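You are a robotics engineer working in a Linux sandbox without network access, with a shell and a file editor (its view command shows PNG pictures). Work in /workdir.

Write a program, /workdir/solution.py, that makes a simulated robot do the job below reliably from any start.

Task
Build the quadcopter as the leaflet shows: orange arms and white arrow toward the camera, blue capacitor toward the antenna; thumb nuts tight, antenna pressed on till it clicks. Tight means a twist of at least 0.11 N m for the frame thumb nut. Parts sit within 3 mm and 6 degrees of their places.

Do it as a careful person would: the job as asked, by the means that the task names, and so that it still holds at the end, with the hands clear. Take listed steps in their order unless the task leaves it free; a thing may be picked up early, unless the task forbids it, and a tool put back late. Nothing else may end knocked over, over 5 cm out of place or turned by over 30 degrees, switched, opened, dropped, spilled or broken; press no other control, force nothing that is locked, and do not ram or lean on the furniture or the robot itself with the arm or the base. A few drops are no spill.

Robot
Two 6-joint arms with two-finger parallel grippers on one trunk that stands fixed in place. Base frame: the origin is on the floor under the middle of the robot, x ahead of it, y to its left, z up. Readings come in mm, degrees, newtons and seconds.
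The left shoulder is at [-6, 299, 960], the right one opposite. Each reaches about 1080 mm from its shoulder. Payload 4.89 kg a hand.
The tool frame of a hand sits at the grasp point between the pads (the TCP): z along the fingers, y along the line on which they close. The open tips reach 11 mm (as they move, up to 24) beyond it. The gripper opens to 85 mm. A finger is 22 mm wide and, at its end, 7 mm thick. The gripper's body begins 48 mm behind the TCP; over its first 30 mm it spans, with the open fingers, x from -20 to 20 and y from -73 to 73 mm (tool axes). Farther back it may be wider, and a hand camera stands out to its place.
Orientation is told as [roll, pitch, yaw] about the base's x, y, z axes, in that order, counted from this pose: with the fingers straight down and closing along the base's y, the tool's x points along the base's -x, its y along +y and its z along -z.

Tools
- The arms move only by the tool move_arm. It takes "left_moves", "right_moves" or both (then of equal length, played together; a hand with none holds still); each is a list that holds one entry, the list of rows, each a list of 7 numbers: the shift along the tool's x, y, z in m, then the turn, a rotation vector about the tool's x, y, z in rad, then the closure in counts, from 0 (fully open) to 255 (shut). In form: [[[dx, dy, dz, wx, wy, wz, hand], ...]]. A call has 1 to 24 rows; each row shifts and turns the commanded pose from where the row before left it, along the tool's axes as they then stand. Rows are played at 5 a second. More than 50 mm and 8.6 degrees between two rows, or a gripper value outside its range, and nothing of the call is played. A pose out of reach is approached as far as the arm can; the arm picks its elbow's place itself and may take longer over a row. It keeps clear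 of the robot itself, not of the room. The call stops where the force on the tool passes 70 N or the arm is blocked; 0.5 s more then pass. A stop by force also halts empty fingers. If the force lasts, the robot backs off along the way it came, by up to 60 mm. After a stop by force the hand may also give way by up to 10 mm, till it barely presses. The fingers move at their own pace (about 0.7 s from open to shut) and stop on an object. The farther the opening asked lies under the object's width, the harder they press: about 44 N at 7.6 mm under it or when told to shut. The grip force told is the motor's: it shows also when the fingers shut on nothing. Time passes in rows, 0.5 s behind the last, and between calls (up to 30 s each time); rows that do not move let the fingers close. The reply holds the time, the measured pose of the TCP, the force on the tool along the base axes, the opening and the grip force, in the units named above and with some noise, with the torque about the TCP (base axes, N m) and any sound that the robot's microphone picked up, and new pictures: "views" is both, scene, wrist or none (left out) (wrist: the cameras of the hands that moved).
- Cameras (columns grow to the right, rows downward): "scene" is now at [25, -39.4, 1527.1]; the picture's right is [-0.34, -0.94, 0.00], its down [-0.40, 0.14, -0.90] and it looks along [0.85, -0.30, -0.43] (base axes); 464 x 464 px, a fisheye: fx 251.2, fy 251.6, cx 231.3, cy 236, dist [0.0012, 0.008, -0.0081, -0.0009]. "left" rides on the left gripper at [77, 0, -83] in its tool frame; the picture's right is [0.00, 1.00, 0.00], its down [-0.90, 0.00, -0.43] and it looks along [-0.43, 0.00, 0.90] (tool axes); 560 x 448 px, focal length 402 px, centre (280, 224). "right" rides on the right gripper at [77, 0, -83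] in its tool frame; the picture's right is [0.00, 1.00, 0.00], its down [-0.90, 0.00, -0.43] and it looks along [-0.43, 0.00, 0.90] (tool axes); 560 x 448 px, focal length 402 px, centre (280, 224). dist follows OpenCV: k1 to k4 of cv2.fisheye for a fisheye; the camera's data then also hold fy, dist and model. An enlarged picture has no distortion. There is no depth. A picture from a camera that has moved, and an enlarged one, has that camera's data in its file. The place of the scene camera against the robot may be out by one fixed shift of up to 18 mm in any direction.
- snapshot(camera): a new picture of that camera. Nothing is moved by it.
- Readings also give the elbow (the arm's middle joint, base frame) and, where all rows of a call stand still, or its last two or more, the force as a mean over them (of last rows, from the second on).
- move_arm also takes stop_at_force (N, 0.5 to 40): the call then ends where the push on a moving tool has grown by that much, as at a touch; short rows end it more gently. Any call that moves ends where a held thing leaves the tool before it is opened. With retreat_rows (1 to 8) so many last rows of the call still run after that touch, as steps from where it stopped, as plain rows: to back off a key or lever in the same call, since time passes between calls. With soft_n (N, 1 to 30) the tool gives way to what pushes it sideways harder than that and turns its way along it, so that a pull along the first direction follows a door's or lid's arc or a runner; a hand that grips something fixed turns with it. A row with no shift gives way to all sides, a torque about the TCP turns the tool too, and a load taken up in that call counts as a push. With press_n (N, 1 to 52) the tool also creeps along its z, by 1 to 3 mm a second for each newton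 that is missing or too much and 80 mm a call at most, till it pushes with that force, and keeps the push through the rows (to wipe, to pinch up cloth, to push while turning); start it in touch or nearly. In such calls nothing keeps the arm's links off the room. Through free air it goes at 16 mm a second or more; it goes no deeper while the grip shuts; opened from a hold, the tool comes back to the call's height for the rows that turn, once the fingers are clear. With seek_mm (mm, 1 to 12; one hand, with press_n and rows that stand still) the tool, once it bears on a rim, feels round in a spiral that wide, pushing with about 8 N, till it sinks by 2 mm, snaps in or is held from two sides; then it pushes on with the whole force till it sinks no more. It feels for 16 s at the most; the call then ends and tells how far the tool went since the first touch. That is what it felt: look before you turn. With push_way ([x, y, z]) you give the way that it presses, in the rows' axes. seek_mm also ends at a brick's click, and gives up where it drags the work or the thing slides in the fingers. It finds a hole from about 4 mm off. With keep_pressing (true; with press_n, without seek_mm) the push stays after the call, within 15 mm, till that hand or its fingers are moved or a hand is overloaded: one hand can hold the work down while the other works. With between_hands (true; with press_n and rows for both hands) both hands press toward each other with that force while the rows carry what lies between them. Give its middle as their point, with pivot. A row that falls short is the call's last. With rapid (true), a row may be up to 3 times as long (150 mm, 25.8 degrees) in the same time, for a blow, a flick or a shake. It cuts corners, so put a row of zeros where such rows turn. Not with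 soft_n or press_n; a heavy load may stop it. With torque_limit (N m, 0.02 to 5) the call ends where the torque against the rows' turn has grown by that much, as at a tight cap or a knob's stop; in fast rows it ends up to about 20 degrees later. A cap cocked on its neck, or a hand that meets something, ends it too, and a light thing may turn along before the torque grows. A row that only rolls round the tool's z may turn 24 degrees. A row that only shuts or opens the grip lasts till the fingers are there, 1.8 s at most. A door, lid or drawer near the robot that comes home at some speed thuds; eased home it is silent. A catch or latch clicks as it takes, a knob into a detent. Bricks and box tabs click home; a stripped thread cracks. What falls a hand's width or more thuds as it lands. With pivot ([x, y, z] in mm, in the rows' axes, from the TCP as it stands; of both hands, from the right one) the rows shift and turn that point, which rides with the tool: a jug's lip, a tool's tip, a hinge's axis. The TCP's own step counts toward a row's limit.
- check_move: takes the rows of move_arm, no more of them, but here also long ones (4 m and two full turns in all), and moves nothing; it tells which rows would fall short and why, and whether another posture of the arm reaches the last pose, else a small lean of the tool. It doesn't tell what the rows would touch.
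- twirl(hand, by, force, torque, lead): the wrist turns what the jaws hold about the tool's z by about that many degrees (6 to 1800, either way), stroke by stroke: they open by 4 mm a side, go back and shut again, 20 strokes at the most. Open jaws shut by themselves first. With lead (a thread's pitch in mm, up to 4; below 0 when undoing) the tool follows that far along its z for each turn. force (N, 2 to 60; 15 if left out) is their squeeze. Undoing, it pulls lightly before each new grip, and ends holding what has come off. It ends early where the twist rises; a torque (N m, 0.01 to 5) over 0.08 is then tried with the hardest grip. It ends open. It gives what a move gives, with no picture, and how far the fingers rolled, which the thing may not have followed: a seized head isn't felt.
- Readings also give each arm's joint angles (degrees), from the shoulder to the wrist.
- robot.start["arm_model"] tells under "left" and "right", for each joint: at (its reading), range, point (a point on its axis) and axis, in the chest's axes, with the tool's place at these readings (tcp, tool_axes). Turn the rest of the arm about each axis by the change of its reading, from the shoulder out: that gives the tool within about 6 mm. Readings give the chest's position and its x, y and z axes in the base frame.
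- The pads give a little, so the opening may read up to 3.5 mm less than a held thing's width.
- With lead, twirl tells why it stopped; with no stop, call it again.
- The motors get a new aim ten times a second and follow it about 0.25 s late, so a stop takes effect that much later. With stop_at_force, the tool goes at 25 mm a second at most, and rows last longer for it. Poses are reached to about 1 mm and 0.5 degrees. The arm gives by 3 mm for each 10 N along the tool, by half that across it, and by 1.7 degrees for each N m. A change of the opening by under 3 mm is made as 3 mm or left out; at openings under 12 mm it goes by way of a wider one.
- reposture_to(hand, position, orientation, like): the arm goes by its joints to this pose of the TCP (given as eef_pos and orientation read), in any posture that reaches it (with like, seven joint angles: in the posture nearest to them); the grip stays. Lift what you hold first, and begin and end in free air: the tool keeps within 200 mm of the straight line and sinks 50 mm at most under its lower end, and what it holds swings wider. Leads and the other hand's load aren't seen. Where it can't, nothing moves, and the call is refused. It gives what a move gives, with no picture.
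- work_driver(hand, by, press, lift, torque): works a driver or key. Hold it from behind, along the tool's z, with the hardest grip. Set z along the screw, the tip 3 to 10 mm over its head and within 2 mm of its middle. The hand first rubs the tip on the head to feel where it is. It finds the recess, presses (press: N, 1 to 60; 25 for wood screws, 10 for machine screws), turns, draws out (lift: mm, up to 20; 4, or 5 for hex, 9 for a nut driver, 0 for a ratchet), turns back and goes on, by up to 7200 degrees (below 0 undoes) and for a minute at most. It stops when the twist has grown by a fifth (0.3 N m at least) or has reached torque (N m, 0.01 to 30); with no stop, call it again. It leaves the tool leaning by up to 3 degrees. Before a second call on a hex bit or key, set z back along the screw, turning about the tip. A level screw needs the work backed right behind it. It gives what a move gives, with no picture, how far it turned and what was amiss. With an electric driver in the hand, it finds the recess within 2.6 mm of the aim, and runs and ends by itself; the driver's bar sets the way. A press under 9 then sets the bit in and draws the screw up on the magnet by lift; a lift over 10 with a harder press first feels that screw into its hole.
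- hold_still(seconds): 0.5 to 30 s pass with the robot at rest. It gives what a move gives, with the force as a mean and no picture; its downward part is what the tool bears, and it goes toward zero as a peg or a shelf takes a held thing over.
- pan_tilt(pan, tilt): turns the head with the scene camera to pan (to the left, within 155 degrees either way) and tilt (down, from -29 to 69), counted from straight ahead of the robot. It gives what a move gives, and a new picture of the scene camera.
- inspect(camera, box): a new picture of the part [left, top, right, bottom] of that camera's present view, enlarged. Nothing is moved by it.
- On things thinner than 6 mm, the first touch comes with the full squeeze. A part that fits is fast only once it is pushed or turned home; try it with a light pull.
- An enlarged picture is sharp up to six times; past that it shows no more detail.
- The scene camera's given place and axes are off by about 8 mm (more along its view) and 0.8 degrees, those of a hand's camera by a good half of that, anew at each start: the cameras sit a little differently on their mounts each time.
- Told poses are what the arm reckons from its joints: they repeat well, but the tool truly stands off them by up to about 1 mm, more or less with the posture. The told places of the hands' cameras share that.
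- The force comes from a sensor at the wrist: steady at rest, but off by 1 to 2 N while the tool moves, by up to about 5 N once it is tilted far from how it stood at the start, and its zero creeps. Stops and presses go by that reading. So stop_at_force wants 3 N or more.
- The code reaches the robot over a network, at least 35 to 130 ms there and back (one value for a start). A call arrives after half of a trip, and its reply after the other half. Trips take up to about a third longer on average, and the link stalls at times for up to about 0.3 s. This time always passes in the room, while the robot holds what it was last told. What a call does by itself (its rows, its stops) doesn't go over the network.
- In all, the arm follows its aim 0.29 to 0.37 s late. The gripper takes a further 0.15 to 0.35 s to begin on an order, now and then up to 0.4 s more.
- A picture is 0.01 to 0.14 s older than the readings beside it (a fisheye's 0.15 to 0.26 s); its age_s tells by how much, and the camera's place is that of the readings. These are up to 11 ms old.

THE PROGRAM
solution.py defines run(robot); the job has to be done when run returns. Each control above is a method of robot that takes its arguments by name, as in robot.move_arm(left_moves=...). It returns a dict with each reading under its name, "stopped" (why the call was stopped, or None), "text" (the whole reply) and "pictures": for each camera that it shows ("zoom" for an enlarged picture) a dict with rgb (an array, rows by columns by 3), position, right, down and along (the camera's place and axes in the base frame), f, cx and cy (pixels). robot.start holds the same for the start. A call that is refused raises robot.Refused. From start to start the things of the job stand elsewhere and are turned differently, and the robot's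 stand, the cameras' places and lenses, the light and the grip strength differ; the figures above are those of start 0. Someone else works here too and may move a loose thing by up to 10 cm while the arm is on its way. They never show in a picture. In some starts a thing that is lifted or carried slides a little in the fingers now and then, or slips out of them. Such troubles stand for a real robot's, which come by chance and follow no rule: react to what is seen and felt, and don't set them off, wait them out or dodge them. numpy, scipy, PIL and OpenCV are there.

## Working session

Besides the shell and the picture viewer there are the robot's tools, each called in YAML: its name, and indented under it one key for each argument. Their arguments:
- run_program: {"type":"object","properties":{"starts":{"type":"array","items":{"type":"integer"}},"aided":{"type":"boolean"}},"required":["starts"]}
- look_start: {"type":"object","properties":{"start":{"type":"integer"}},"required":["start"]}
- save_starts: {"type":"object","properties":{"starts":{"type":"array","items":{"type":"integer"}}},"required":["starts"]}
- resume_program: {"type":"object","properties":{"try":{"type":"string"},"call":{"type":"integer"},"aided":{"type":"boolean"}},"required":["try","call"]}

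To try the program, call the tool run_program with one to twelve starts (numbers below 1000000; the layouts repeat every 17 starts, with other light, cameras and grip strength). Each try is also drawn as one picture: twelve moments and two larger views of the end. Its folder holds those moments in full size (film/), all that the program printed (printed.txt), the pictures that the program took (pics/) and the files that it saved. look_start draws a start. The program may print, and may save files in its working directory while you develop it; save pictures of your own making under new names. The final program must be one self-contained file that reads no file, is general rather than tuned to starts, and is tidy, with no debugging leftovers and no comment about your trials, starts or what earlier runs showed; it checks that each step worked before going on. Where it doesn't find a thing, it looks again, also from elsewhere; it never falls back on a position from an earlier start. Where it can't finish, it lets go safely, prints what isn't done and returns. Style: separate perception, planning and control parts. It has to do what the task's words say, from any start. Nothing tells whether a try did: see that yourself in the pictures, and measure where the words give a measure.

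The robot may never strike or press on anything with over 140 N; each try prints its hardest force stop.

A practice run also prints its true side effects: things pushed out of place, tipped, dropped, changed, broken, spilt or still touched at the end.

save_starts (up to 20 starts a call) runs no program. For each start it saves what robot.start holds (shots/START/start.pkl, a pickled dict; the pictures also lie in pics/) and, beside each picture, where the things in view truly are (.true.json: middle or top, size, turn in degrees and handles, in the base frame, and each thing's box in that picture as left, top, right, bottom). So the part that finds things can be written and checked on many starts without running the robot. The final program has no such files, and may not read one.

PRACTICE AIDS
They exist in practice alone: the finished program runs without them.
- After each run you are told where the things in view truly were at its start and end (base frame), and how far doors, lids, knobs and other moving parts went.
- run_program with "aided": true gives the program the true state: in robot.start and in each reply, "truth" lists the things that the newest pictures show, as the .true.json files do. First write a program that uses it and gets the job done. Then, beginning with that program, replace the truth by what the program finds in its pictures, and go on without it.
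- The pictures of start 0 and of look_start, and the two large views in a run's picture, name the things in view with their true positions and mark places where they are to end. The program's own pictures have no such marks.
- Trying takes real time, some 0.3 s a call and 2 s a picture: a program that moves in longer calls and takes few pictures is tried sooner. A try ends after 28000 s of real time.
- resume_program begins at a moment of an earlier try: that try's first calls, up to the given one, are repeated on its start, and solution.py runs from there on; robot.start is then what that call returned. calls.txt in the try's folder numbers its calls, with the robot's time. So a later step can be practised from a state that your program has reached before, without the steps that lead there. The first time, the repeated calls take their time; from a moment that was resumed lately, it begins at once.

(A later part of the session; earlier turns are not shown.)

```bash
cd /workdir && cat src/ce_fixtures.py src/d_bench.py src/e_kinematics.py
```

```text
class Mosaic:
    """The mat and the pale things on it as several views show them, on a plan of the bench."""

    CELL = 2.0

    def __init__(self, views):
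        self.grid = np.moveaxis(np.mgrid[400:1400:self.CELL, -1100:600:self.CELL], 0, -1)
        points = np.dstack([self.grid, np.full(self.grid.shape[:2], TABLE_Z + 3)])
        total = 0
        for view in views:
            sight = Sight(view)
            layers = np.dstack([sight.chances["mat"], sight.chances["tray"] + sight.chances["white"],
                                np.ones_like(sight.clear)]) * sight.clear[..., None]
            total = total + cv2.remap(layers, np.float32(sight.project(points)), None, cv2.INTER_LINEAR)
        self.mat, self.pale = np.moveaxis(total[..., :2] / np.maximum(total[..., 2:], 0.5), -1, 0)

    def outline(self):
        """The mat's edge, as lines that have it on their negative side."""
        green = ndimage.binary_opening(self.mat > 0.5, np.ones((7, 7)))
        corners = cv2.convexHull(np.float32(self.grid[green]))
        return ConvexHull(cv2.approxPolyDP(corners, 3, True)[:, 0]).equations

    def tray(self, kind, side):
        """The tray in the left (1) or right (-1) part of the bench: a pale oblong with the mat round it."""
        offsets = np.moveaxis(np.mgrid[-100:101, -100:101], 0, -1) * self.CELL
        middle = np.average(self.grid[..., 1], weights=self.mat)
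        best = (0.0, None)
        for angle in np.arange(-30, 30, 1.5):
            depth = (kind.high[:2] - np.abs(offsets @ turn("z", angle)[:2, :2])).min(-1)
            stencil = np.float32(np.sign(depth) * (np.abs(depth) < 16))
            scores = cv2.filter2D(self.pale - self.mat, -1, stencil / np.abs(stencil).sum(), borderType=0)
            scores[side * (self.grid[..., 1] - middle) < 0] = 0
            if scores.max() > best[0]:
                best = scores.max(), shift(*self.grid.reshape(-1, 2)[scores.argmax()], TABLE_Z) @ turn("z", angle)
        if best[0] < 0.35:
            raise Trouble(f"the {kind.name} is not in sight")
        return Body(kind, best[1])

    def leaflet(self, trays):
        """The leaflet, from the straight line along which its pale face rises from the mat."""
        foot = (np.roll(self.mat, 2, 0) > 0.5) & (self.mat < 0.5) & (np.roll(self.pale, -3, 0) > 0.5)
        points = self.grid[foot]
        for tray in trays:
            local = (points - tray.pose[:2, 3]) @ tray.pose[:2, :2]
            points = points[(np.abs(local) > tray.shape.high[:2] + 12).any(1)]
        best = (0, None)
        for angle in np.arange(-30, 30, 0.5) if len(points) else ():
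            depths, across = (points @ turn("z", angle)[:2, :2]).T
            near = np.abs(depths - np.sort(depths)[::5, None]) < 4
            line = near[near.sum(1).argmax()]
            if line.sum() > best[0]:
                middle = np.percentile(across[line], (1, 99)).mean()
                best = line.sum(), turn("z", angle) @ shift(depths[line].mean(), middle, TABLE_Z)
                DEV['ends'] = np.ptp(np.percentile(across[line], (1, 99)))  #dev
        if best[0] < 60:
            raise Trouble("the leaflet is not in sight")
        log("   leaflet", fmt(best[1]), DEV['ends'])  #dev
        return Body(LEAFLET, best[1])


@dataclass(eq=False)
class Part(Body):
    """A part of the kit. Its seat is its pose on the bottom plate, once it has been fitted."""
    seat: np.ndarray = None
    setbacks: int = 0

    @property
    def kind(self):
        return self.shape


MOTOR_ARMS = (ORANGE_ARM, TEAL_ARM)
GOOD_FIT, FAIR_FIT = 0.75, 0.5      # supports


class Bench:
    """What is known of the things on the bench."""

    def __init__(self):
        self.outline = None     # of the mat, as lines that have it on their negative side
        self.fixtures = []      # the trays and the leaflet
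        self.loose = []
        self.held = []
        self.fitted = []
        self.site = None        # the pose of the drone's bottom plate
        self.drone_shape = None

    def drone(self):
        return Body(self.drone_shape, self.site)

    def bodies(self, but=()):
        return ([self.drone()] if self.fitted else []) + [b for b in self.fixtures + self.loose if b not in but]

    def of_kind(self, *kinds):
        return [part for part in self.loose if part.kind in kinds]

    def missing(self):
        return KIT - Counter(part.kind for part in self.loose + self.held + self.fitted)

    def add_to_drone(self, part, seat):
        """From now on the part is seen as one with the bottom plate. Arms have too much play to steer by."""
        pieces = self.drone_shape.pieces if self.fitted else []
        self.drone_shape = Shape(pieces + [piece.moved(seat, part.kind not in MOTOR_ARMS) for piece in part.pieces])
        self.loose.remove(part)
        self.fitted.append(part)
        part.seat = seat

    def floor(self, points):
        """The height of the mat, or of a tray's floor, under the points."""
        heights = np.full(np.shape(points)[:-1], TABLE_Z)
        for tray in (body for body in self.fixtures if body.shape is not LEAFLET):
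            local = (np.asarray(points)[..., :2] - tray.pose[:2, 3]) @ tray.pose[:2, :2]
            heights = np.where((np.abs(local) < tray.shape.high[:2]).all(-1), TABLE_Z + TRAY_FLOOR, heights)
        return heights

    # ---- Finding things by their colours ----

    def map_out(self, views):
        """Starts afresh from views of the whole bench, with the mat, the trays and the leaflet."""
        mosaic = Mosaic(views)
        trays = [mosaic.tray(ARM_TRAY, 1), mosaic.tray(PLATE_TRAY, -1)]
        self.outline, self.fixtures, self.loose = mosaic.outline(), [*trays, mosaic.leaflet(trays)], []
        for tray in trays:
            fit = fit_body(tray, views, belief((4, 4, 0.1), (0.05, 0.05, 2)), (6, 3, 1.5))
            log("   tray", fmt(tray.pose), fmt(fit.pose), fit.support)  #dev
            tray.pose = fit.pose

    def sight(self, view):
        """A sight of the view in which the leaflet and the things in the hands are left out."""
        sight = Sight(view, self.outline)
        for body in self.held + [body for body in self.fixtures if body.shape is LEAFLET]:
            sight.blank_out(body)
        return sight

    def locate(self, sight, kind, pixel):
        """The best match for a part of this kind that shows its key colour at about this pixel."""
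        found = []
        for rest in kind.rests:
            key = place(rest, kind.key.centre)
            floor = self.floor(sight.view.on_plane(pixel, TABLE_Z + key[2])) + kind.perch
            spot = shift(*sight.view.on_plane(pixel, floor + key[2]))
            span = 360 // len(kind.turns) if lean(rest) % 180 < 45 else 360
            step = 12 if span > 90 else 0
            poses = [spot @ turn("z", angle) @ shift(*-key) @ rest for angle in range(0, span, step or span)]
            found.append(sight.best_match(kind, poses, np.clip(kind.key.radius, 8, 45), step))
        return max(found, key=lambda match: match.merit * (1 if lean(match.pose) > 45 else 1.25))

    def discover(self, sights, kinds, known):
        """Finds parts of these kinds in what is not yet explained, the clearest first, as far as the kit has them."""
        found, tried = [], {}
        while True:
            wanted = KIT - Counter(part.kind for part in known + found)
            options = {}
            for sight, kind in itertools.product(sights, (kind for kind in kinds if wanted[kind])):
                for patch in sight.patches(kind):
                    if (sight, kind, patch) not in tried:
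                        tried[sight, kind, patch] = self.locate(sight, kind, np.array(patch))
                        m = tried[sight, kind, patch]  #dev
                        log("   cand", sights.index(sight), kind.name, fmt(m.pose), "g", m.gain, "a", m.agreement, "b", m.bare, "k", m.key, "s", m.in_sight, m.merit) if DEV.get('v') else 0  #dev
                    if tried[sight, kind, patch].convincing:
                        options[sight, kind, patch] = tried[sight, kind, patch]
            if not options:
                return found
            sight, kind, _ = best = max(options, key=lambda option: options[option].merit)
            part = Part(kind, options[best].pose)
            tried[best] = sight.match(part)
            if tried[best].merit > 0.9 * options[best].merit and tried[best].convincing:
                found.append(part)
                for other in (other for other in sights if other.view.faces(part)):
                    other.claim(part.at(other.match(part, 0 if other is sight else 10).pose))
                tried[best] = Match(part.pose)

    def track_drone(self, sights):
        """Looks for the drone all round its site if it is no longer there."""
        match, sight = max(((sight.match(self.drone(), 5), sight) for sight in sights), key=lambda m: m[0].in_sight)
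        if match.in_sight > 0.5 and not match.present:
            poses = [spun(self.site, self.drone_shape.centre, angle) for angle in range(0, 360, 10)]
            match = sight.best_match(self.drone_shape, poses, 120, 10)
            log("   drone tracked", fmt(self.site), fmt(match.pose), match)  #dev
            if match.in_sight > 0.5 and match.present:
                self.site = match.pose

    def review(self, views, kinds=tuple(KIT)):
        """Brings the loose parts in line with some views: keeps those that they confirm, drops those that are
        gone and adds new ones of these kinds. Tells whether anything has changed."""
        sights, before = [self.sight(view) for view in views], list(self.loose)
        if self.fitted:
            self.track_drone(sights)
            for sight in sights:
                sight.blank_out(self.drone())
        known, gone = self.fitted + self.held, []
        for part in self.loose:
            seen = {sight: sight.match(part, 4) for sight in sights if sight.view.faces(part)}
            best = max(seen.values(), key=lambda match: match.in_sight, default=Match(part.pose))
            if best.in_sight > 0.3 and not best.present:
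                gone += [part] * bool(best.bare > 0.45 * best.in_sight)
                log("   doubtful", part.kind.name, fmt(part.pose), best.in_sight, best.agreement, best.bare)  #dev
                continue
            known += [part] * bool(best.in_sight > 0.3)
            if best.in_sight > 0.8 and distance(best.pose, part.pose) > 2:
                part.pose = best.pose
            for sight, match in seen.items():
                sight.claim(part.at(match.pose))
        new = self.discover(sights, [kind for kind in kinds if kind in MOTOR_ARMS], known)
        new += self.discover(sights, [kind for kind in kinds if kind not in MOTOR_ARMS], known)
        gone += [part for part, other in itertools.product(self.loose, new) if part.kind is other.kind
                 and part not in known and np.linalg.norm(part.centre - other.centre) < part.kind.radius]
        self.loose = [part for part in self.loose if part not in gone] + new
        log("   review", *[f"\n      -{p.kind.name} {fmt(p.pose)}" for p in gone], *[f"\n      +{p.kind.name} {fmt(p.pose)}" for p in new]) if gone or new else 0  #dev
        return self.loose != before

    # ---- Measuring things by their edges ----

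    def resting(self, part):
        """The part as it would rest on the floor under it, and how firmly to believe in that pose."""
        kind = part.kind
        ups = np.array([(rest @ spin)[2, :3] for rest in kind.rests for spin in kind.turns]) @ part.pose[:3, :3].T
        frame = pose(part.centre, aligning(ups[ups[:, 2].argmax()], UP)) @ shift(*-part.centre) @ part.pose
        foot = place(frame, kind.foot or kind.centre)
        firmness = belief((8, 8, 0.2), (0.1, 2 if kind.foot else 0.1, 5), turn("z", heading(frame)), foot - frame[:3, 3])
        return part.at(raised(frame, self.floor(foot) - place(frame, kind.vertices)[:, 2].min())), firmness

    def measure(self, part, views, guess=None):
        """The fit of a loose part: resting on the floor, unless it fits clearly better in another way."""
        others, body = self.bodies(but=[part]), Part(part.kind, part.pose if guess is None else guess)
        firmness = belief(4, 5, lever=body.centre - body.pose[:3, 3])
        free = fit_body(body, views, firmness, (5, 3, 1.5, 0.8, 0.5), others)
        body, firmness = self.resting(Part(part.kind, free.pose))
        rests = fit_body(body, views, firmness, (2.5, 1.2, 0.6), others)
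        log("     measure", part.kind.name, "free", fmt(free.pose), free.support, "rest", fmt(rests.pose), rests.support, rests.length)  #dev
        return free if free.support > rests.support + 0.08 else rests

    def identify(self, part, views):
        """Measures the part, and tries the best match of its colours too, in case it lies another way round."""
        fits, sight = [self.measure(part, views)], self.sight(views[0])
        other = self.locate(sight, part.kind, views[0].project(place(part.pose, part.kind.key.centre))).pose
        other = part.kind.turned_like(other, fits[0].pose)
        if angle_between(other, fits[0].pose) > 12 or fits[0].support < GOOD_FIT:
            fits.append(self.measure(part, views, other))
        return max(fits, key=lambda fit: fit.support * fit.length)

    def measure_drone(self, view):
        """Measures where the drone stands; it is taken to be level."""
        for reaches in ((6, 3, 1.5), (2, 1, 0.5)):
            level = shift(*self.site[:2, 3], TABLE_Z) @ turn("z", heading(self.site))
            fit = fit_body(self.drone().at(level), [view], belief((4, 4, 0.15), (0.05, 0.05, 4)), reaches, self.held)
            self.site = fit.pose if fit.support > FAIR_FIT else self.site
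        log(" drone", fmt(fit.pose), fit.support, fit.length)  #dev
        show("drone", [view], [self.drone().at(fit.pose)], self.held)  #dev
        if fit.support <= FAIR_FIT:
            raise Trouble("the drone is not where it was")

    def measure_held(self, part, view):
        """Measures a part in the fingers. If it has slid between them, it is looked for in their plane."""
        tool, others = view.hand.pose, self.bodies()
        tilt = 0.2 if part.kind.round else 1.5
        fit = fit_body(part, [view], belief((0.7, 0.4, 0.4), (0.5, tilt, 0.5), tool), (1.5, 0.8, 0.5), others)
        log(" held", fmte(inverse(tool) @ fit.pose @ inverse(part.pose) @ tool), fit.support, fit.length)  #dev
        if fit.support < GOOD_FIT:
            pads = tool @ shift(z=15)
            firmness = belief((3, 0.4, 3), (0.5, 6, 0.5), tool, pads[:3, 3] - part.pose[:3, 3])
            slides = [pads @ shift(x, 0, z) @ turn("y", angle) @ inverse(pads)
                      for x, z, angle in itertools.product((-4, 0, 4), (0, 4), (-8, 0, 8))]
            slid = max((fit_body(part.at(slide @ part.pose), [view], firmness, (3, 1.5, 0.8, 0.5), others)
                        for slide in slides), key=lambda option: option.support)
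            log("   slid?", fmte(inverse(pads) @ slid.pose @ inverse(part.pose) @ pads), slid.support, slid.length)  #dev
            fit = slid if slid.support > fit.support + 0.12 else fit
        show("held", [view], [part.at(fit.pose)], others)  #dev
        if fit.support < FAIR_FIT:
            raise Trouble(f"the {part.kind.name} does not sit in the fingers as it should")
        part.pose = fit.pose

    def measure_together(self, part, view):
        """Measures the drone and the part above it in one view, so that the camera's errors cancel."""
        beliefs = [belief((0.7, 0.7, 0.15), (0.05, 0.05, 0.5)),
                   belief((0.5, 0.3, 0.3), (0.3, 0.1 if part.kind.round else 0.7, 0.3), view.hand.pose)]
        drone, held = fit_bodies([self.drone(), part], [view], beliefs, (1.5, 0.8, 0.5))
        log(" hover drone", fmte(inverse(self.site) @ drone.pose), drone.support, drone.length, "part", fmte(inverse(view.hand.pose) @ held.pose @ inverse(part.pose) @ view.hand.pose), held.support, held.length)  #dev
        show("hover", [view], [self.drone().at(drone.pose), part.at(held.pose)])  #dev
        self.site, part.pose = drone.pose, held.pose
        return min(drone.support, held.support)

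    def is_seated(self, part, seat, view):
        """Whether the view shows the part all the way down on its pins."""
        self.measure_drone(view)
        firmness = belief((0.3, 0.3, 2), (0.7, 0.7, 1.5), self.site)
        fit = fit_body(part.at(self.site @ seat), [view], firmness, (2.5, 1.2, 0.6), [self.drone()])
        log(" seated", part.kind.name, fmte(inverse(self.site @ seat) @ fit.pose), fit.support, fit.length)  #dev
        show("seated", [view], [part.at(fit.pose)], [self.drone()])  #dev
        part.pose = fit.pose
        return fit.support > FAIR_FIT and distance(fit.pose, self.site @ seat) < 2.5

    def out_of_place(self, views):
        """The parts on the outside of the drone that none of the views shows in their places."""
        sights = [self.sight(view) for view in views]
        parts = [part for part in self.fitted if part.kind in (*MOTOR_ARMS, TOP_PLATE, NUT, ANTENNA)]
        log(" final", [(p.kind.name, [round(float(s.match(p.at(self.site @ p.seat), 2).key), 2) for s in sights]) for p in parts])  #dev
        return [part for part in parts
                if not any(sight.match(part.at(self.site @ part.seat), 2).key > 0.4 for sight in sights)]

    def calibrate(self, part, views):
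        """Fits the camera's mount so that all views agree on where a part rests. The last view is the new one."""
        match = self.sight(views[-1]).match(part, 20)
        if not match.present or len(views) > 1 and distance(match.pose, part.pose) > 12:
            raise Trouble(f"the {part.kind.name} is not where it was")
        if len(views) == 1:
            part.pose = match.pose
        body, firmness = self.resting(part)
        fit = fit_bodies([body], views, [firmness], (6, 3, 1.5, 0.7), self.bodies(but=[part]), calibrate=True)[0]
        log("   calibrate", len(views), distance(match.pose, part.pose), fmt(fit.pose), fit.support, fmte(views[0].eye.error))  #dev
        part.pose = fit.pose
        return fit.support


# ======================================================================================================
# Planning
# ======================================================================================================

class Kinematics:
    """One arm as a chain of six joints, the last of which rolls the tool about its z axis."""

    ELBOW = 2
    SPAN = 920.0    # from the base to the wrist's centre, at most

    def __init__(self, model, chest):
        self.used = [i for i, (low, high) in enumerate(model["range"]) if high > low]
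        self.rest = np.array(model["at"])[self.used]
        self.limits = np.array(model["range"])[self.used] + (4, -4)
        self.limits[self.ELBOW, 0] = 24
        self.points = place(chest, np.array(model["point"])[self.used])
        self.axes = unit(np.array(model["axis"])[self.used] @ chest[:3, :3].T)
        self.tool = chest @ pose(model["tcp"], np.array(model["tool_axes"]).T)
        self.base = self.points[0]
        self.wrist = place(inverse(self.tool), self.points[4:5]) * UP

    def chain(self, angles):
        """For rows of joint angles: the tool's poses, and each joint's point and axis."""
        frames, points, axes = np.tile(np.eye(4), (len(angles), 1, 1)), [], []
        for point, axis, change in zip(self.points, self.axes, np.radians(angles - self.rest).T):
            points.append(frames[:, :3, :3] @ point + frames[:, :3, 3])
            axes.append(frames[:, :3, :3] @ axis)
            step = np.tile(np.eye(4), (len(angles), 1, 1))
            step[:, :3, :3] = from_vector(change[:, None] * axis)
            step[:, :3, 3] = point - step[:, :3, :3] @ point
            frames = frames @ step
        return frames @ self.tool, np.stack(points, 1), np.stack(axes, 1)

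    def solve(self, targets):
        """The joint angles for each tool pose, and whether the arm reaches it with room to spare."""
        targets = np.asarray(targets).reshape(-1, 4, 4)
        angles = np.tile(self.rest, (len(targets), 1))
        for _ in range(14):
            tools, points, axes = self.chain(angles)
            along = tools[:, None, :3, 2]
            miss = np.c_[targets[:, :3, 3] - tools[:, :3, 3], 300 * (targets[:, :3, 2] - tools[:, :3, 2])]
            effect = np.concatenate([np.cross(axes, tools[:, None, :3, 3] - points), 300 * np.cross(axes, along)], 2)
            step = np.linalg.solve(effect @ effect.transpose(0, 2, 1) + 30 * np.eye(6), effect @ miss[..., None])
            step = np.degrees(step[..., 0])
            angles += step / np.maximum(np.abs(step).max(1, keepdims=True) / 25, 1)
            angles[:, :5] = np.clip(angles[:, :5], *self.limits[:5].T)
        across = np.cross(tools[:, :3, 0], targets[:, :3, 0])
        roll = np.arctan2((across * axes[:, 5]).sum(1), (tools[:, :3, 0] * targets[:, :3, 0]).sum(1))
        angles[:, 5] = (angles[:, 5] + np.degrees(roll) + 180) % 360 - 180
        return angles, (np.linalg.norm(miss, axis=1) < 1) & (np.abs(angles[:, 5]) < self.limits[5, 1])

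    def reaches(self, targets):
        return self.solve(targets)[1]

    def may_reach(self, targets):
        """A quick test that lets through all that the arm reaches: is the wrist near enough?"""
        return np.linalg.norm(place_all(targets, self.wrist)[:, 0] - self.base, axis=1) < self.SPAN

    def route(self, start, goal):
        """Poses along the straight line from start to goal, turning the way that the joints allow."""
        first, last = self.solve([start, goal])[0]
        shares = np.linspace(0, 1, int(np.abs(last - first).max() / 30) + 2)[1:-1, None]
        rotations = self.chain(first + shares * (last - first))[0][:, :3, :3] if len(shares) else []
        positions = start[:3, 3] + shares * (goal[:3, 3] - start[:3, 3])
        return [pose(position, rotation) for position, rotation in zip(positions, rotations)] + [goal]
```

```bash
cd /workdir && cat src/f_planning.py src/g_control.py
```

```text
class Relief:
    """The heights of what stands on the bench, on a grid of 1 mm. Hands and parts come down from above."""

    CORNER = np.array([350.0, -1150.0])
    SIZE = np.array([1100, 1850])

    def __init__(self, bodies):
        self.heights = np.full(self.SIZE, TABLE_Z, np.float32)
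        for body in bodies:
            points = place(body.pose, body.shape.skin)
            np.maximum.at(self.heights, self.cells(points), points[:, 2].astype(np.float32))
        self.widened = {}

    def cells(self, points):
        cells = np.clip(np.rint(points[..., :2] - self.CORNER).astype(int), 0, self.SIZE - 1)
        return cells[..., 0], cells[..., 1]

    def widened_by(self, margin):
        if margin not in self.widened:
            outline = cv2.MORPH_ELLIPSE if margin < 7 else cv2.MORPH_RECT
            self.widened[margin] = cv2.dilate(self.heights, cv2.getStructuringElement(outline, (2 * margin + 1,) * 2))
        return self.widened[margin]

    def height(self, points, margin):
        """The top of whatever lies within the margin of each point, seen from above."""
        return self.widened_by(margin)[self.cells(points)]

    def gap(self, frames, points, margin):
        """For each frame, how far these points of it stay above everything."""
        world = place_all(frames, points)
        return (world[..., 2] - self.height(world, margin)).min(1)

    def room(self, points, above):
        """How far each point is, seen from above, from anything that is higher than that."""
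        return cv2.distanceTransform(np.uint8(self.widened_by(2) <= above), cv2.DIST_L2, 5)[self.cells(points)]


@lru_cache(maxsize=None)
def hand_skin(width, play):
    """Points on the pads as they close on this width from play mm a side, and on the rest of the hand."""
    pieces = hand_pieces(min(width + 2 * play, FULLY_OPEN), width)
    return (thinned(np.vstack([piece.surface(3.0) for piece in pieces[:2]]), 2.5),
            thinned(np.vstack([piece.surface(12.0) for piece in pieces[2:]]), 12.0))


def swept_hand():
    """Points on the hand with its fingers at any opening."""
    return np.vstack(hand_skin(0, FULLY_OPEN))


GRIP_PLAYS = {5.0: 0.0, 2.5: 1.0}     # how far the pads stand off a part before they close, and the cost of each
RELEASE_PLAY = 2.5
LIFT = 70.0
RELAY_COST = 2.0


def tool_costs(kinematics, relief, tools, width, play):
    """What it costs for the hand to come down to each of these poses; infinite where it cannot."""
    pads, rest = hand_skin(width, play)
    costs = np.full(len(tools), np.inf)
    free = np.flatnonzero((-tools[:, 2, 2] > np.cos(np.radians(55))) & kinematics.may_reach(tools))
    gaps = relief.gap(tools[free], pads, 2)
    free, gaps = free[gaps > 0.5], gaps[gaps > 0.5]
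    if len(free):
        angles, reached = kinematics.solve(tools[free])
        reached &= kinematics.reaches(shift(z=LIFT) @ tools[free]) & (relief.gap(tools[free], rest, 9) > 2)
        strain = (angles[:, 5] / 170) ** 2 * 0.6 + np.maximum(40 - angles[:, kinematics.ELBOW], 0) / 25
        squeeze = np.maximum(1.5 - gaps, 0) + 1.2 * (relief.gap(tools[free], pads, 4) < 0.5)
        costs[free] = np.where(reached, strain + squeeze, np.inf)
    return costs


class Stances:
    """For each of some poses of a part and each of some grips: the cheapest way for a hand to stand there,
    with the part's pose turned so that the grip applies, and the play of the pads."""

    def __init__(self, hand, relief, kind, poses, grip_list, plays):
        self.grips = grip_list
        turned_poses = np.reshape(poses, (-1, 1, 4, 4)) @ kind.turns
        costs = np.full((len(turned_poses), len(grip_list), len(kind.turns), len(plays)), np.inf)
        for width, (n, (play, extra)) in itertools.product({g.width for g in grip_list}, enumerate(plays.items())):
            chosen = [k for k, grip in enumerate(grip_list) if grip.width == width]
            tools = turned_poses[:, None] @ np.array([grip_list[k].tool for k in chosen])[:, None]
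            flat = tool_costs(hand.kinematics, relief, tools.reshape(-1, 4, 4), width, play)
            costs[..., n][:, chosen] = flat.reshape(tools.shape[:3]) + extra
        costs = costs.reshape(*costs.shape[:2], len(kind.turns) * len(plays))
        turn_index, play_index = np.divmod(costs.argmin(2), len(plays))
        self.costs = costs.min(2)
        self.poses = turned_poses[np.arange(len(turned_poses))[:, None], turn_index]
        self.plays = np.array(list(plays))[play_index]

    def cheapest_grips(self, count=10):
        totals = self.costs[0] + [grip.cost for grip in self.grips]
        return [self.grips[k] for k in np.argsort(totals)[:count] if np.isfinite(totals[k])]


@dataclass
class Transfer:
    """One hand brings a part from start to goal without letting go. The grip applies to both poses."""
    cost: float
    hand: object
    part: Part
    grip: Grip
    play: float
    start: np.ndarray
    goal: np.ndarray
    final: bool = False     # whether the goal is the part's seat


class Planner:
    """Plans the moves of one part, among the other things as they now lie."""

    def __init__(self, bench, part, ignoring=()):
        self.bench, self.part, self.kind = bench, part, part.kind
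        self.relief = Relief(bench.bodies(but=[part, *ignoring]))

    def taking(self, hand, poses, grip_list):
        return Stances(hand, self.relief, self.kind, poses, grip_list, GRIP_PLAYS)

    def leaving(self, hand, poses, grip_list):
        return Stances(hand, self.relief, self.kind, poses, grip_list, {RELEASE_PLAY: 0.0})

    def transfer(self, hand, taking, leaving, extra=0.0):
        """The cheapest transfer to any of the poses of leaving, each of which may have an extra cost."""
        totals = taking.costs + leaving.costs + [grip.cost for grip in taking.grips] + np.reshape(extra, (-1, 1))
        if not np.isfinite(totals).any():
            return None
        i, k = np.unravel_index(totals.argmin(), totals.shape)
        return Transfer(totals[i, k], hand, self.part, taking.grips[k], taking.plays[0, k], taking.poses[0, k],
                        leaving.poses[i, k])

    def direct(self, hand, goal, grip_list):
        return self.transfer(hand, self.taking(hand, self.part.pose, grip_list), self.leaving(hand, goal, grip_list))

    def free_spots(self, hands):
        """Places where the part can stand on a flat floor, away from the drone and within easy reach of these
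        hands, the best first. Each is a set of poses with different headings, with a cost."""
        others = self.bench.bodies(but=[self.part]) + [Body(FINISHED_DRONE, self.bench.site)]
        relief = Relief(others)
        grid = np.mgrid[500:1100:15, -800:400:15].reshape(2, -1).T.astype(float)
        reach = np.max([np.linalg.norm(grid - hand.kinematics.base[:2], axis=1) for hand in hands], axis=0)
        room = np.minimum(relief.room(grid, TABLE_Z + TRAY_FLOOR + 1), inset(self.bench.outline, grid) - 15)
        costs = (np.maximum(reach - 800, 0) / 60 + np.linalg.norm(grid - self.part.centre[:2], axis=1) / 400
                 + np.maximum(35 - room, 0) / 20)
        rest = shift(*-place(self.kind.rests[0], self.kind.centre)[:2]) @ self.kind.rests[0]
        headings = np.array(ROUND[:1] if self.kind.round else ROUND) @ rest
        for k in (k for k in np.argsort(costs) if room[k] > 10):
            floor = self.bench.floor(grid[k])
            poses = shift(*grid[k], floor) @ headings
            points = place_all(poses, self.kind.rough_skin)
            free = (relief.height(points, 6).max(1) < floor + 1) & (inset(self.bench.outline, points).min(1) > 15)
            if free.any():
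                yield poses[free], costs[k]

    def resting_place(self, hand, grip):
        """A free spot for the part, which the hand already holds with this grip."""
        for poses, _ in itertools.islice(self.free_spots([hand]), 200):
            leaving = self.leaving(hand, poses, [grip])
            if np.isfinite(leaving.costs).any():
                return leaving.poses[leaving.costs.argmin(), 0]
        return None

    def aside(self, hand, helpers=(), onward=lambda poses: 0.0):
        """The cheapest transfer to a free spot. Onward gives the cost of going on from poses there."""
        grip_list = self.taking(hand, self.part.pose, self.kind.grips).cheapest_grips()
        if not grip_list:
            return None
        taking, found = self.taking(hand, self.part.pose, grip_list), []
        for poses, cost in itertools.islice(self.free_spots([hand, *helpers]), 60):
            found.append(self.transfer(hand, taking, self.leaving(hand, poses, grip_list), cost + onward(poses)))
            if sum(map(bool, found)) >= 8:
                break
        return cheapest(found)

    def toward(self, fitter, helper, goal):
        """The next transfer on the part's way to its seat: straight there, or to a spot where the fitting hand
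        can get a better grip on it."""
        fitting = [grip for grip in self.kind.grips if grip.fits]
        direct = self.direct(fitter, goal, fitting)
        seat_grips = self.leaving(fitter, goal, fitting).cheapest_grips()
        if direct:
            direct.final = True
        if not seat_grips or direct and direct.cost < RELAY_COST + 1.5:
            return direct
        seating = self.leaving(fitter, goal, seat_grips).costs + [grip.cost for grip in seat_grips]

        def onward(poses):
            return (self.taking(fitter, poses, seat_grips).costs + seating).min(1) + RELAY_COST

        return cheapest([direct, self.aside(fitter, (), onward), self.aside(helper, [fitter], onward)])


def cheapest(transfers):
    return min(filter(None, transfers), key=lambda transfer: transfer.cost + 2 * transfer.part.setbacks, default=None)


def clearing(bench, hands, parts):
    """The cheapest transfer that takes one of these parts out of the way."""
    return cheapest(Planner(bench, part).aside(hand) for part in parts for hand in hands)


def on_site(bench):
    """The loose parts that lie where the finished drone needs the room."""
    relief = Relief([Body(FINISHED_DRONE, bench.site)])
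    return [part for part in bench.loose if part.kind is not BOTTOM_PLATE
            and relief.height(place(part.pose, part.kind.rough_skin), 6).max() > TABLE_Z + 1]


def next_transfer(bench, fitter, helper, kind, seat):
    """The next transfer on the way to fitting a part of this kind; what is in the way is moved first."""
    goal, strays = bench.site @ seat, on_site(bench)
    parts = [part for part in strays if part.kind is kind] or bench.of_kind(kind)
    transfer = clearing(bench, (fitter, helper), [part for part in strays if part not in parts])
    transfer = transfer or cheapest(Planner(bench, part).toward(fitter, helper, goal) for part in parts)
    for part, other in () if transfer else itertools.product(parts, bench.loose):
        near = min(np.linalg.norm(other.centre - spot) for spot in (part.centre, goal[:3, 3])) < other.kind.radius + 90
        if near and other is not part and Planner(bench, part, [other]).toward(fitter, helper, goal):
            transfer = clearing(bench, (fitter, helper), [other])
            if transfer:
                break
    return transfer


def building_sites(bench, plate, kinematics):
    """Poses for the bottom plate at which the whole drone has room and is in easy reach, the best first."""
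    outline = thinned(FINISHED_DRONE.rough_skin * (1, 1, 0), 12.0)
    seats = np.array([seat[:3, 3] for _, seat in LEAFLET_STEPS])
    grid = np.mgrid[600:1000:10, -450:0:10].reshape(2, -1).T
    poses = np.array([plate.pose] + [shift(x, y, TABLE_Z) @ spin for x, y in grid for spin in ROUND])
    reach = np.linalg.norm(place_all(poses, seats)[..., :2] - kinematics.base[:2], axis=2).max(1)
    points = place_all(poses, outline)
    room = np.minimum(Relief(bench.fixtures).room(points, TABLE_Z + 1), inset(bench.outline, points)).min(1)
    blocked = Relief([part for part in bench.loose if part is not plate]).room(points, TABLE_Z + 1).min(1)
    costs = np.maximum(reach - 740, 0) / 40 + np.maximum(30 - room, 0) / 6 + np.clip(25 - blocked, 0, 20) / 6
    costs += np.abs((heading(poses) - heading(plate.pose) + 180) % 360 - 180) / 180
    costs[0] -= 1.0
    return [poses[k] for k in np.argsort(costs) if room[k] > 6]


def rises(relief, tools, points, lowest=TABLE_Z):
    """How far each tool pose has to be raised for these points of the tool to be well clear of everything."""
    world = place_all(np.asarray(tools), points)
    return np.maximum((np.maximum(relief.height(world, 20) + 14, lowest) - world[..., 2]).max(1), 0)


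def crossing(kinematics, relief, start, goal, points, lowest):
    """Waypoints that take these points of the tool straight up, across and straight down, with a rest at each
    corner so that it is not cut."""
    route, poses = [start, *kinematics.route(start, goal)], [start]
    for a, b in zip(route, route[1:]):
        count = int(max(distance(a, b) / 36, angle_between(a, b) / 7.9)) + 1
        poses += [blend(a, b, (k + 1) / count) for k in range(count)]
    levels = np.array([frame[2, 3] for frame in poses])
    lifts = rises(relief, poses, points, lowest)
    heights = np.maximum(ndimage.maximum_filter1d((levels + lifts) * (lifts > 0), 3), levels)
    heights = np.minimum(np.maximum.accumulate(heights), np.maximum.accumulate(heights[::-1])[::-1])
    poses = [raised(frame, lift) for frame, lift in zip(poses, heights - levels)]
    return poses[:1] * 2 * bool(lifts[:2].any()) + poses[1:] + [poses[-1], goal] * bool(lifts[-2:].any())


def vantage(kinematics, relief, tool, points, aside=0.0):
    """A clear pose at or over this one; if the arm can, so far to one side that it sees from another angle."""
    options = [tool @ shift(y=y) for y in (aside, -aside, 0)]
    lifts = rises(relief, options, points)
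    options = [raised(option, lift) for option, lift in zip(options, lifts)]
    return options[int(np.argmin(lifts + (0, 0, 40) + 1000 * ~kinematics.reaches(options)))]


def viewpoint(kinematics, relief, target, span, yaw, tilt):
    """A tool pose from which the camera looks at the target over this span, tilted from straight down.
    The hand leans toward its shoulder as far as it must to get there; None if it cannot."""
    outward = unit((target - kinematics.base) * (1, 1, 0))
    camera = turn("z", yaw) @ turn("y", CAMERA_TILT - tilt) @ FINGERS_DOWN @ pose(rotation=CAMERA_MOUNT[:3, :3])
    tools = [pose(target, from_vector(np.radians(angle) * np.cross(outward, UP))) @ camera @ shift(z=-span)
             @ inverse(CAMERA_MOUNT) for angle in (0, 8, 16, 24, 32)]
    usable = kinematics.reaches(tools) & (rises(relief, tools, swept_hand()) == 0)
    return tools[int(usable.argmax())] if usable.any() else None


# ======================================================================================================
# Control
# ======================================================================================================

MAX_ROWS = 24
SHUT = 255
STILL = np.eye(4)


@dataclass
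class Load:
    """A part in a hand."""
    part: Part
    grip: Grip
    in_hand: np.ndarray     # the part's pose in the tool frame

    def tool_for(self, part_pose):
        return part_pose @ inverse(self.in_hand)


class Hand:
    """One arm with its gripper and its camera."""

    def __init__(self, robot, side):
        self.robot, self.side = robot, side
        chest = pose(robot.start["chest position"], np.array(robot.start["chest axes"]).T)
        self.kinematics = Kinematics(robot.start["arm_model"][side], chest)
        self.eye = Eye()
        self.offset = np.zeros(3)   # of the tool as the camera's data tell it, from the tool's own reading
        self.load = None
        self.closure = 0
        self.read(robot.start)
        self.aim = self.pose

    def read(self, reply):
        rotation = Rotation.from_euler("xyz", reply[f"{self.side}_orientation"], degrees=True).as_matrix()
        self.pose = pose(self.offset + reply[f"{self.side}_eef_pos"], rotation) @ FINGERS_DOWN
        self.opening = reply[f"{self.side}_gripper_width"]
        self.force = np.array(reply[f"{self.side}_force"])
        self.twist = reply[f"{self.side}_wrist_torque"][2]
        self.roll = reply[f"{self.side}_joint angles"][-1]
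        self.heard = reply.get("heard") or ""
        return reply

    # ---- Moving ----

    def row(self, step):
        return [*map(float, step[:3, 3] / 1000), *map(float, to_vector(step)), self.closure]

    def rows_rolling_to(self, roll):
        count = int(abs(roll - self.roll) / 23.5) + 1
        return [self.row(turn("z", (roll - self.roll) / count))] * count

    def play(self, rows, **options):
        """Plays the rows; tells why they were cut short, or None."""
        for first in range(0, len(rows), MAX_ROWS):
            moves = {f"{self.side}_moves": [rows[first:first + MAX_ROWS]]}
            reply = self.read(self.robot.move_arm(**moves, **options))
            if reply["stopped"]:
                self.aim = self.pose
                return reply["stopped"]
        return None

    def follow(self, waypoints, stride=45.0, pause=0, **options):
        """Moves through the poses in rows no longer than stride; tells why it stopped, or None."""
        rows, previous = [], self.aim
        for waypoint in waypoints:
            count = int(max(distance(previous, waypoint) / stride, angle_between(previous, waypoint) / 8)) + 1
            poses = [blend(previous, waypoint, k / count) for k in range(count + 1)]
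            rows += [self.row(inverse(a) @ b) for a, b in zip(poses, poses[1:])]
            previous = waypoint
        self.aim = previous
        return self.play(rows + [self.row(STILL)] * pause, **options)

    def on_target(self):
        return distance(self.aim, self.pose) < 4 and angle_between(self.aim, self.pose) < 2

    def move(self, waypoints, stride=45.0):
        """Moves through free air and comes to rest. The next move makes up for most of what this one missed."""
        stopped = self.follow(waypoints, stride, pause=2)
        if not stopped and not self.on_target():
            self.wait()
        if not stopped and not self.on_target():
            self.aim = self.pose
            stopped = self.follow(waypoints[-1:], stride, pause=2)
        if stopped or not self.on_target():
            self.aim = self.pose
            raise Trouble(f"the {self.side} arm did not get there ({stopped or 'out of reach'})")
        self.aim = blend(self.aim, self.pose, 0.6)

    def line_up(self, goal, point, tolerance=0.45):
        """Comes down to the goal again and again, till this point of the tool stands right above its place.
        The joints stick too much for small sideways steps."""
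        for attempt in range(6):
            self.move([raised(goal, 2), goal])
            miss = (place(self.pose, point) - place(goal, point))[:2]
            if np.linalg.norm(miss) < tolerance:
                break
        log("   lined up", attempt, miss.round(2))  #dev

    def feel(self, goal, stride, force):
        """Moves toward the goal till something is touched; tells whether something was."""
        stopped = self.follow([goal], stride, stop_at_force=force)
        self.check_load()
        return stopped is not None

    def wait(self, seconds=0.5):
        self.read(self.robot.hold_still(seconds=seconds))

    # ---- Gripping ----

    def aim_fingers(self, opening):
        self.closure = int(np.clip(round(SHUT * (1 - opening / FULLY_OPEN)), 0, SHUT))

    def set_opening(self, opening):
        self.aim_fingers(opening)
        self.play([self.row(STILL)])

    def grips(self, width):
        """Whether the fingers have stopped on something about this wide."""
        return self.closure == SHUT and abs(self.opening - width) < 3.5

    def check_load(self):
        if self.load and not self.grips(self.load.grip.width):
            raise Trouble(f"the {self.load.part.kind.name} has left the fingers")

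    def note_load(self):
        """Takes over a new measurement of the held part."""
        self.load.in_hand = inverse(self.pose) @ self.load.part.pose

    def skin(self):
        """Points on the hand and on what it holds, in the tool frame."""
        if not self.load:
            return swept_hand()
        return np.vstack([*hand_skin(self.load.grip.width, 0), place(self.load.in_hand, self.load.part.kind.rough_skin)])

    # ---- Taking pictures ----

    def view_from(self, picture):
        """Makes a view of the picture, and brings the tool's pose in line with the camera's told place."""
        view = View(picture, self.eye, None)
        gap = view.told[:3, 3] - (self.pose @ CAMERA_MOUNT)[:3, 3]
        self.offset, self.pose, self.aim = self.offset + gap, shift(*gap) @ self.pose, shift(*gap) @ self.aim
        view.hand = Body(Shape(hand_pieces(self.opening)[:4]), self.pose)
        if self.load:
            self.load.part.pose = self.pose @ self.load.in_hand
        view.call, view.opening = self.robot.n, self.opening  #dev
        return view

    def wide_view(self):
        return self.view_from(self.robot.snapshot(camera=self.side)["pictures"][self.side])

    def close_view(self, points=(), border=20):
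        """An enlarged picture of the part of the camera's view that holds these points and the load."""
        held = place(self.pose @ self.load.in_hand, self.load.part.kind.vertices) if self.load else []
        local = place(inverse(self.pose @ CAMERA_MOUNT @ self.eye.error), [*points, *held])
        pixels = np.clip(PICTURE / 2 + FOCAL * local[:, :2] / np.maximum(local[:, 2:], 1), 0, PICTURE)
        low, high = pixels.min(0) - border, pixels.max(0) + border
        size = PICTURE * np.clip(((high - low) / PICTURE).max(), 0.2, 1.0)
        corner = np.clip((low + high - size) / 2, 0, PICTURE - size)
        window = [int(round(value)) for value in (*corner, *(corner + size))]
        return self.view_from(self.robot.inspect(camera=self.side, box=window)["pictures"]["zoom"])


PARKED = {"left": shift(500, 420, 1020) @ FINGERS_DOWN, "right": shift(500, -520, 1020) @ FINGERS_DOWN}


class Arms:
    """Both hands, which take turns over the bench."""

    def __init__(self, robot, bench):
        self.bench = bench
        self.hands = self.left, self.right = Hand(robot, "left"), Hand(robot, "right")

    def relief(self):
        return Relief(self.bench.bodies())

    def cross(self, hand, goal, relief):
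        lowest = TABLE_Z + (40 if hand.load else 88)
        hand.move(crossing(hand.kinematics, relief, hand.aim, goal, hand.skin(), lowest))
        hand.check_load()

    def park(self, hand, relief):
        if distance(hand.pose, PARKED[hand.side]) > 10:
            self.cross(hand, PARKED[hand.side], relief)

    def travel(self, hand, goal, aside=0.0):
        """Brings the hand to a clear pose at or over the goal, with the other hand out of the way."""
        relief = self.relief()
        self.park(self.left if hand is self.right else self.right, relief)
        self.cross(hand, vantage(hand.kinematics, relief, goal, hand.skin(), aside), relief)
```

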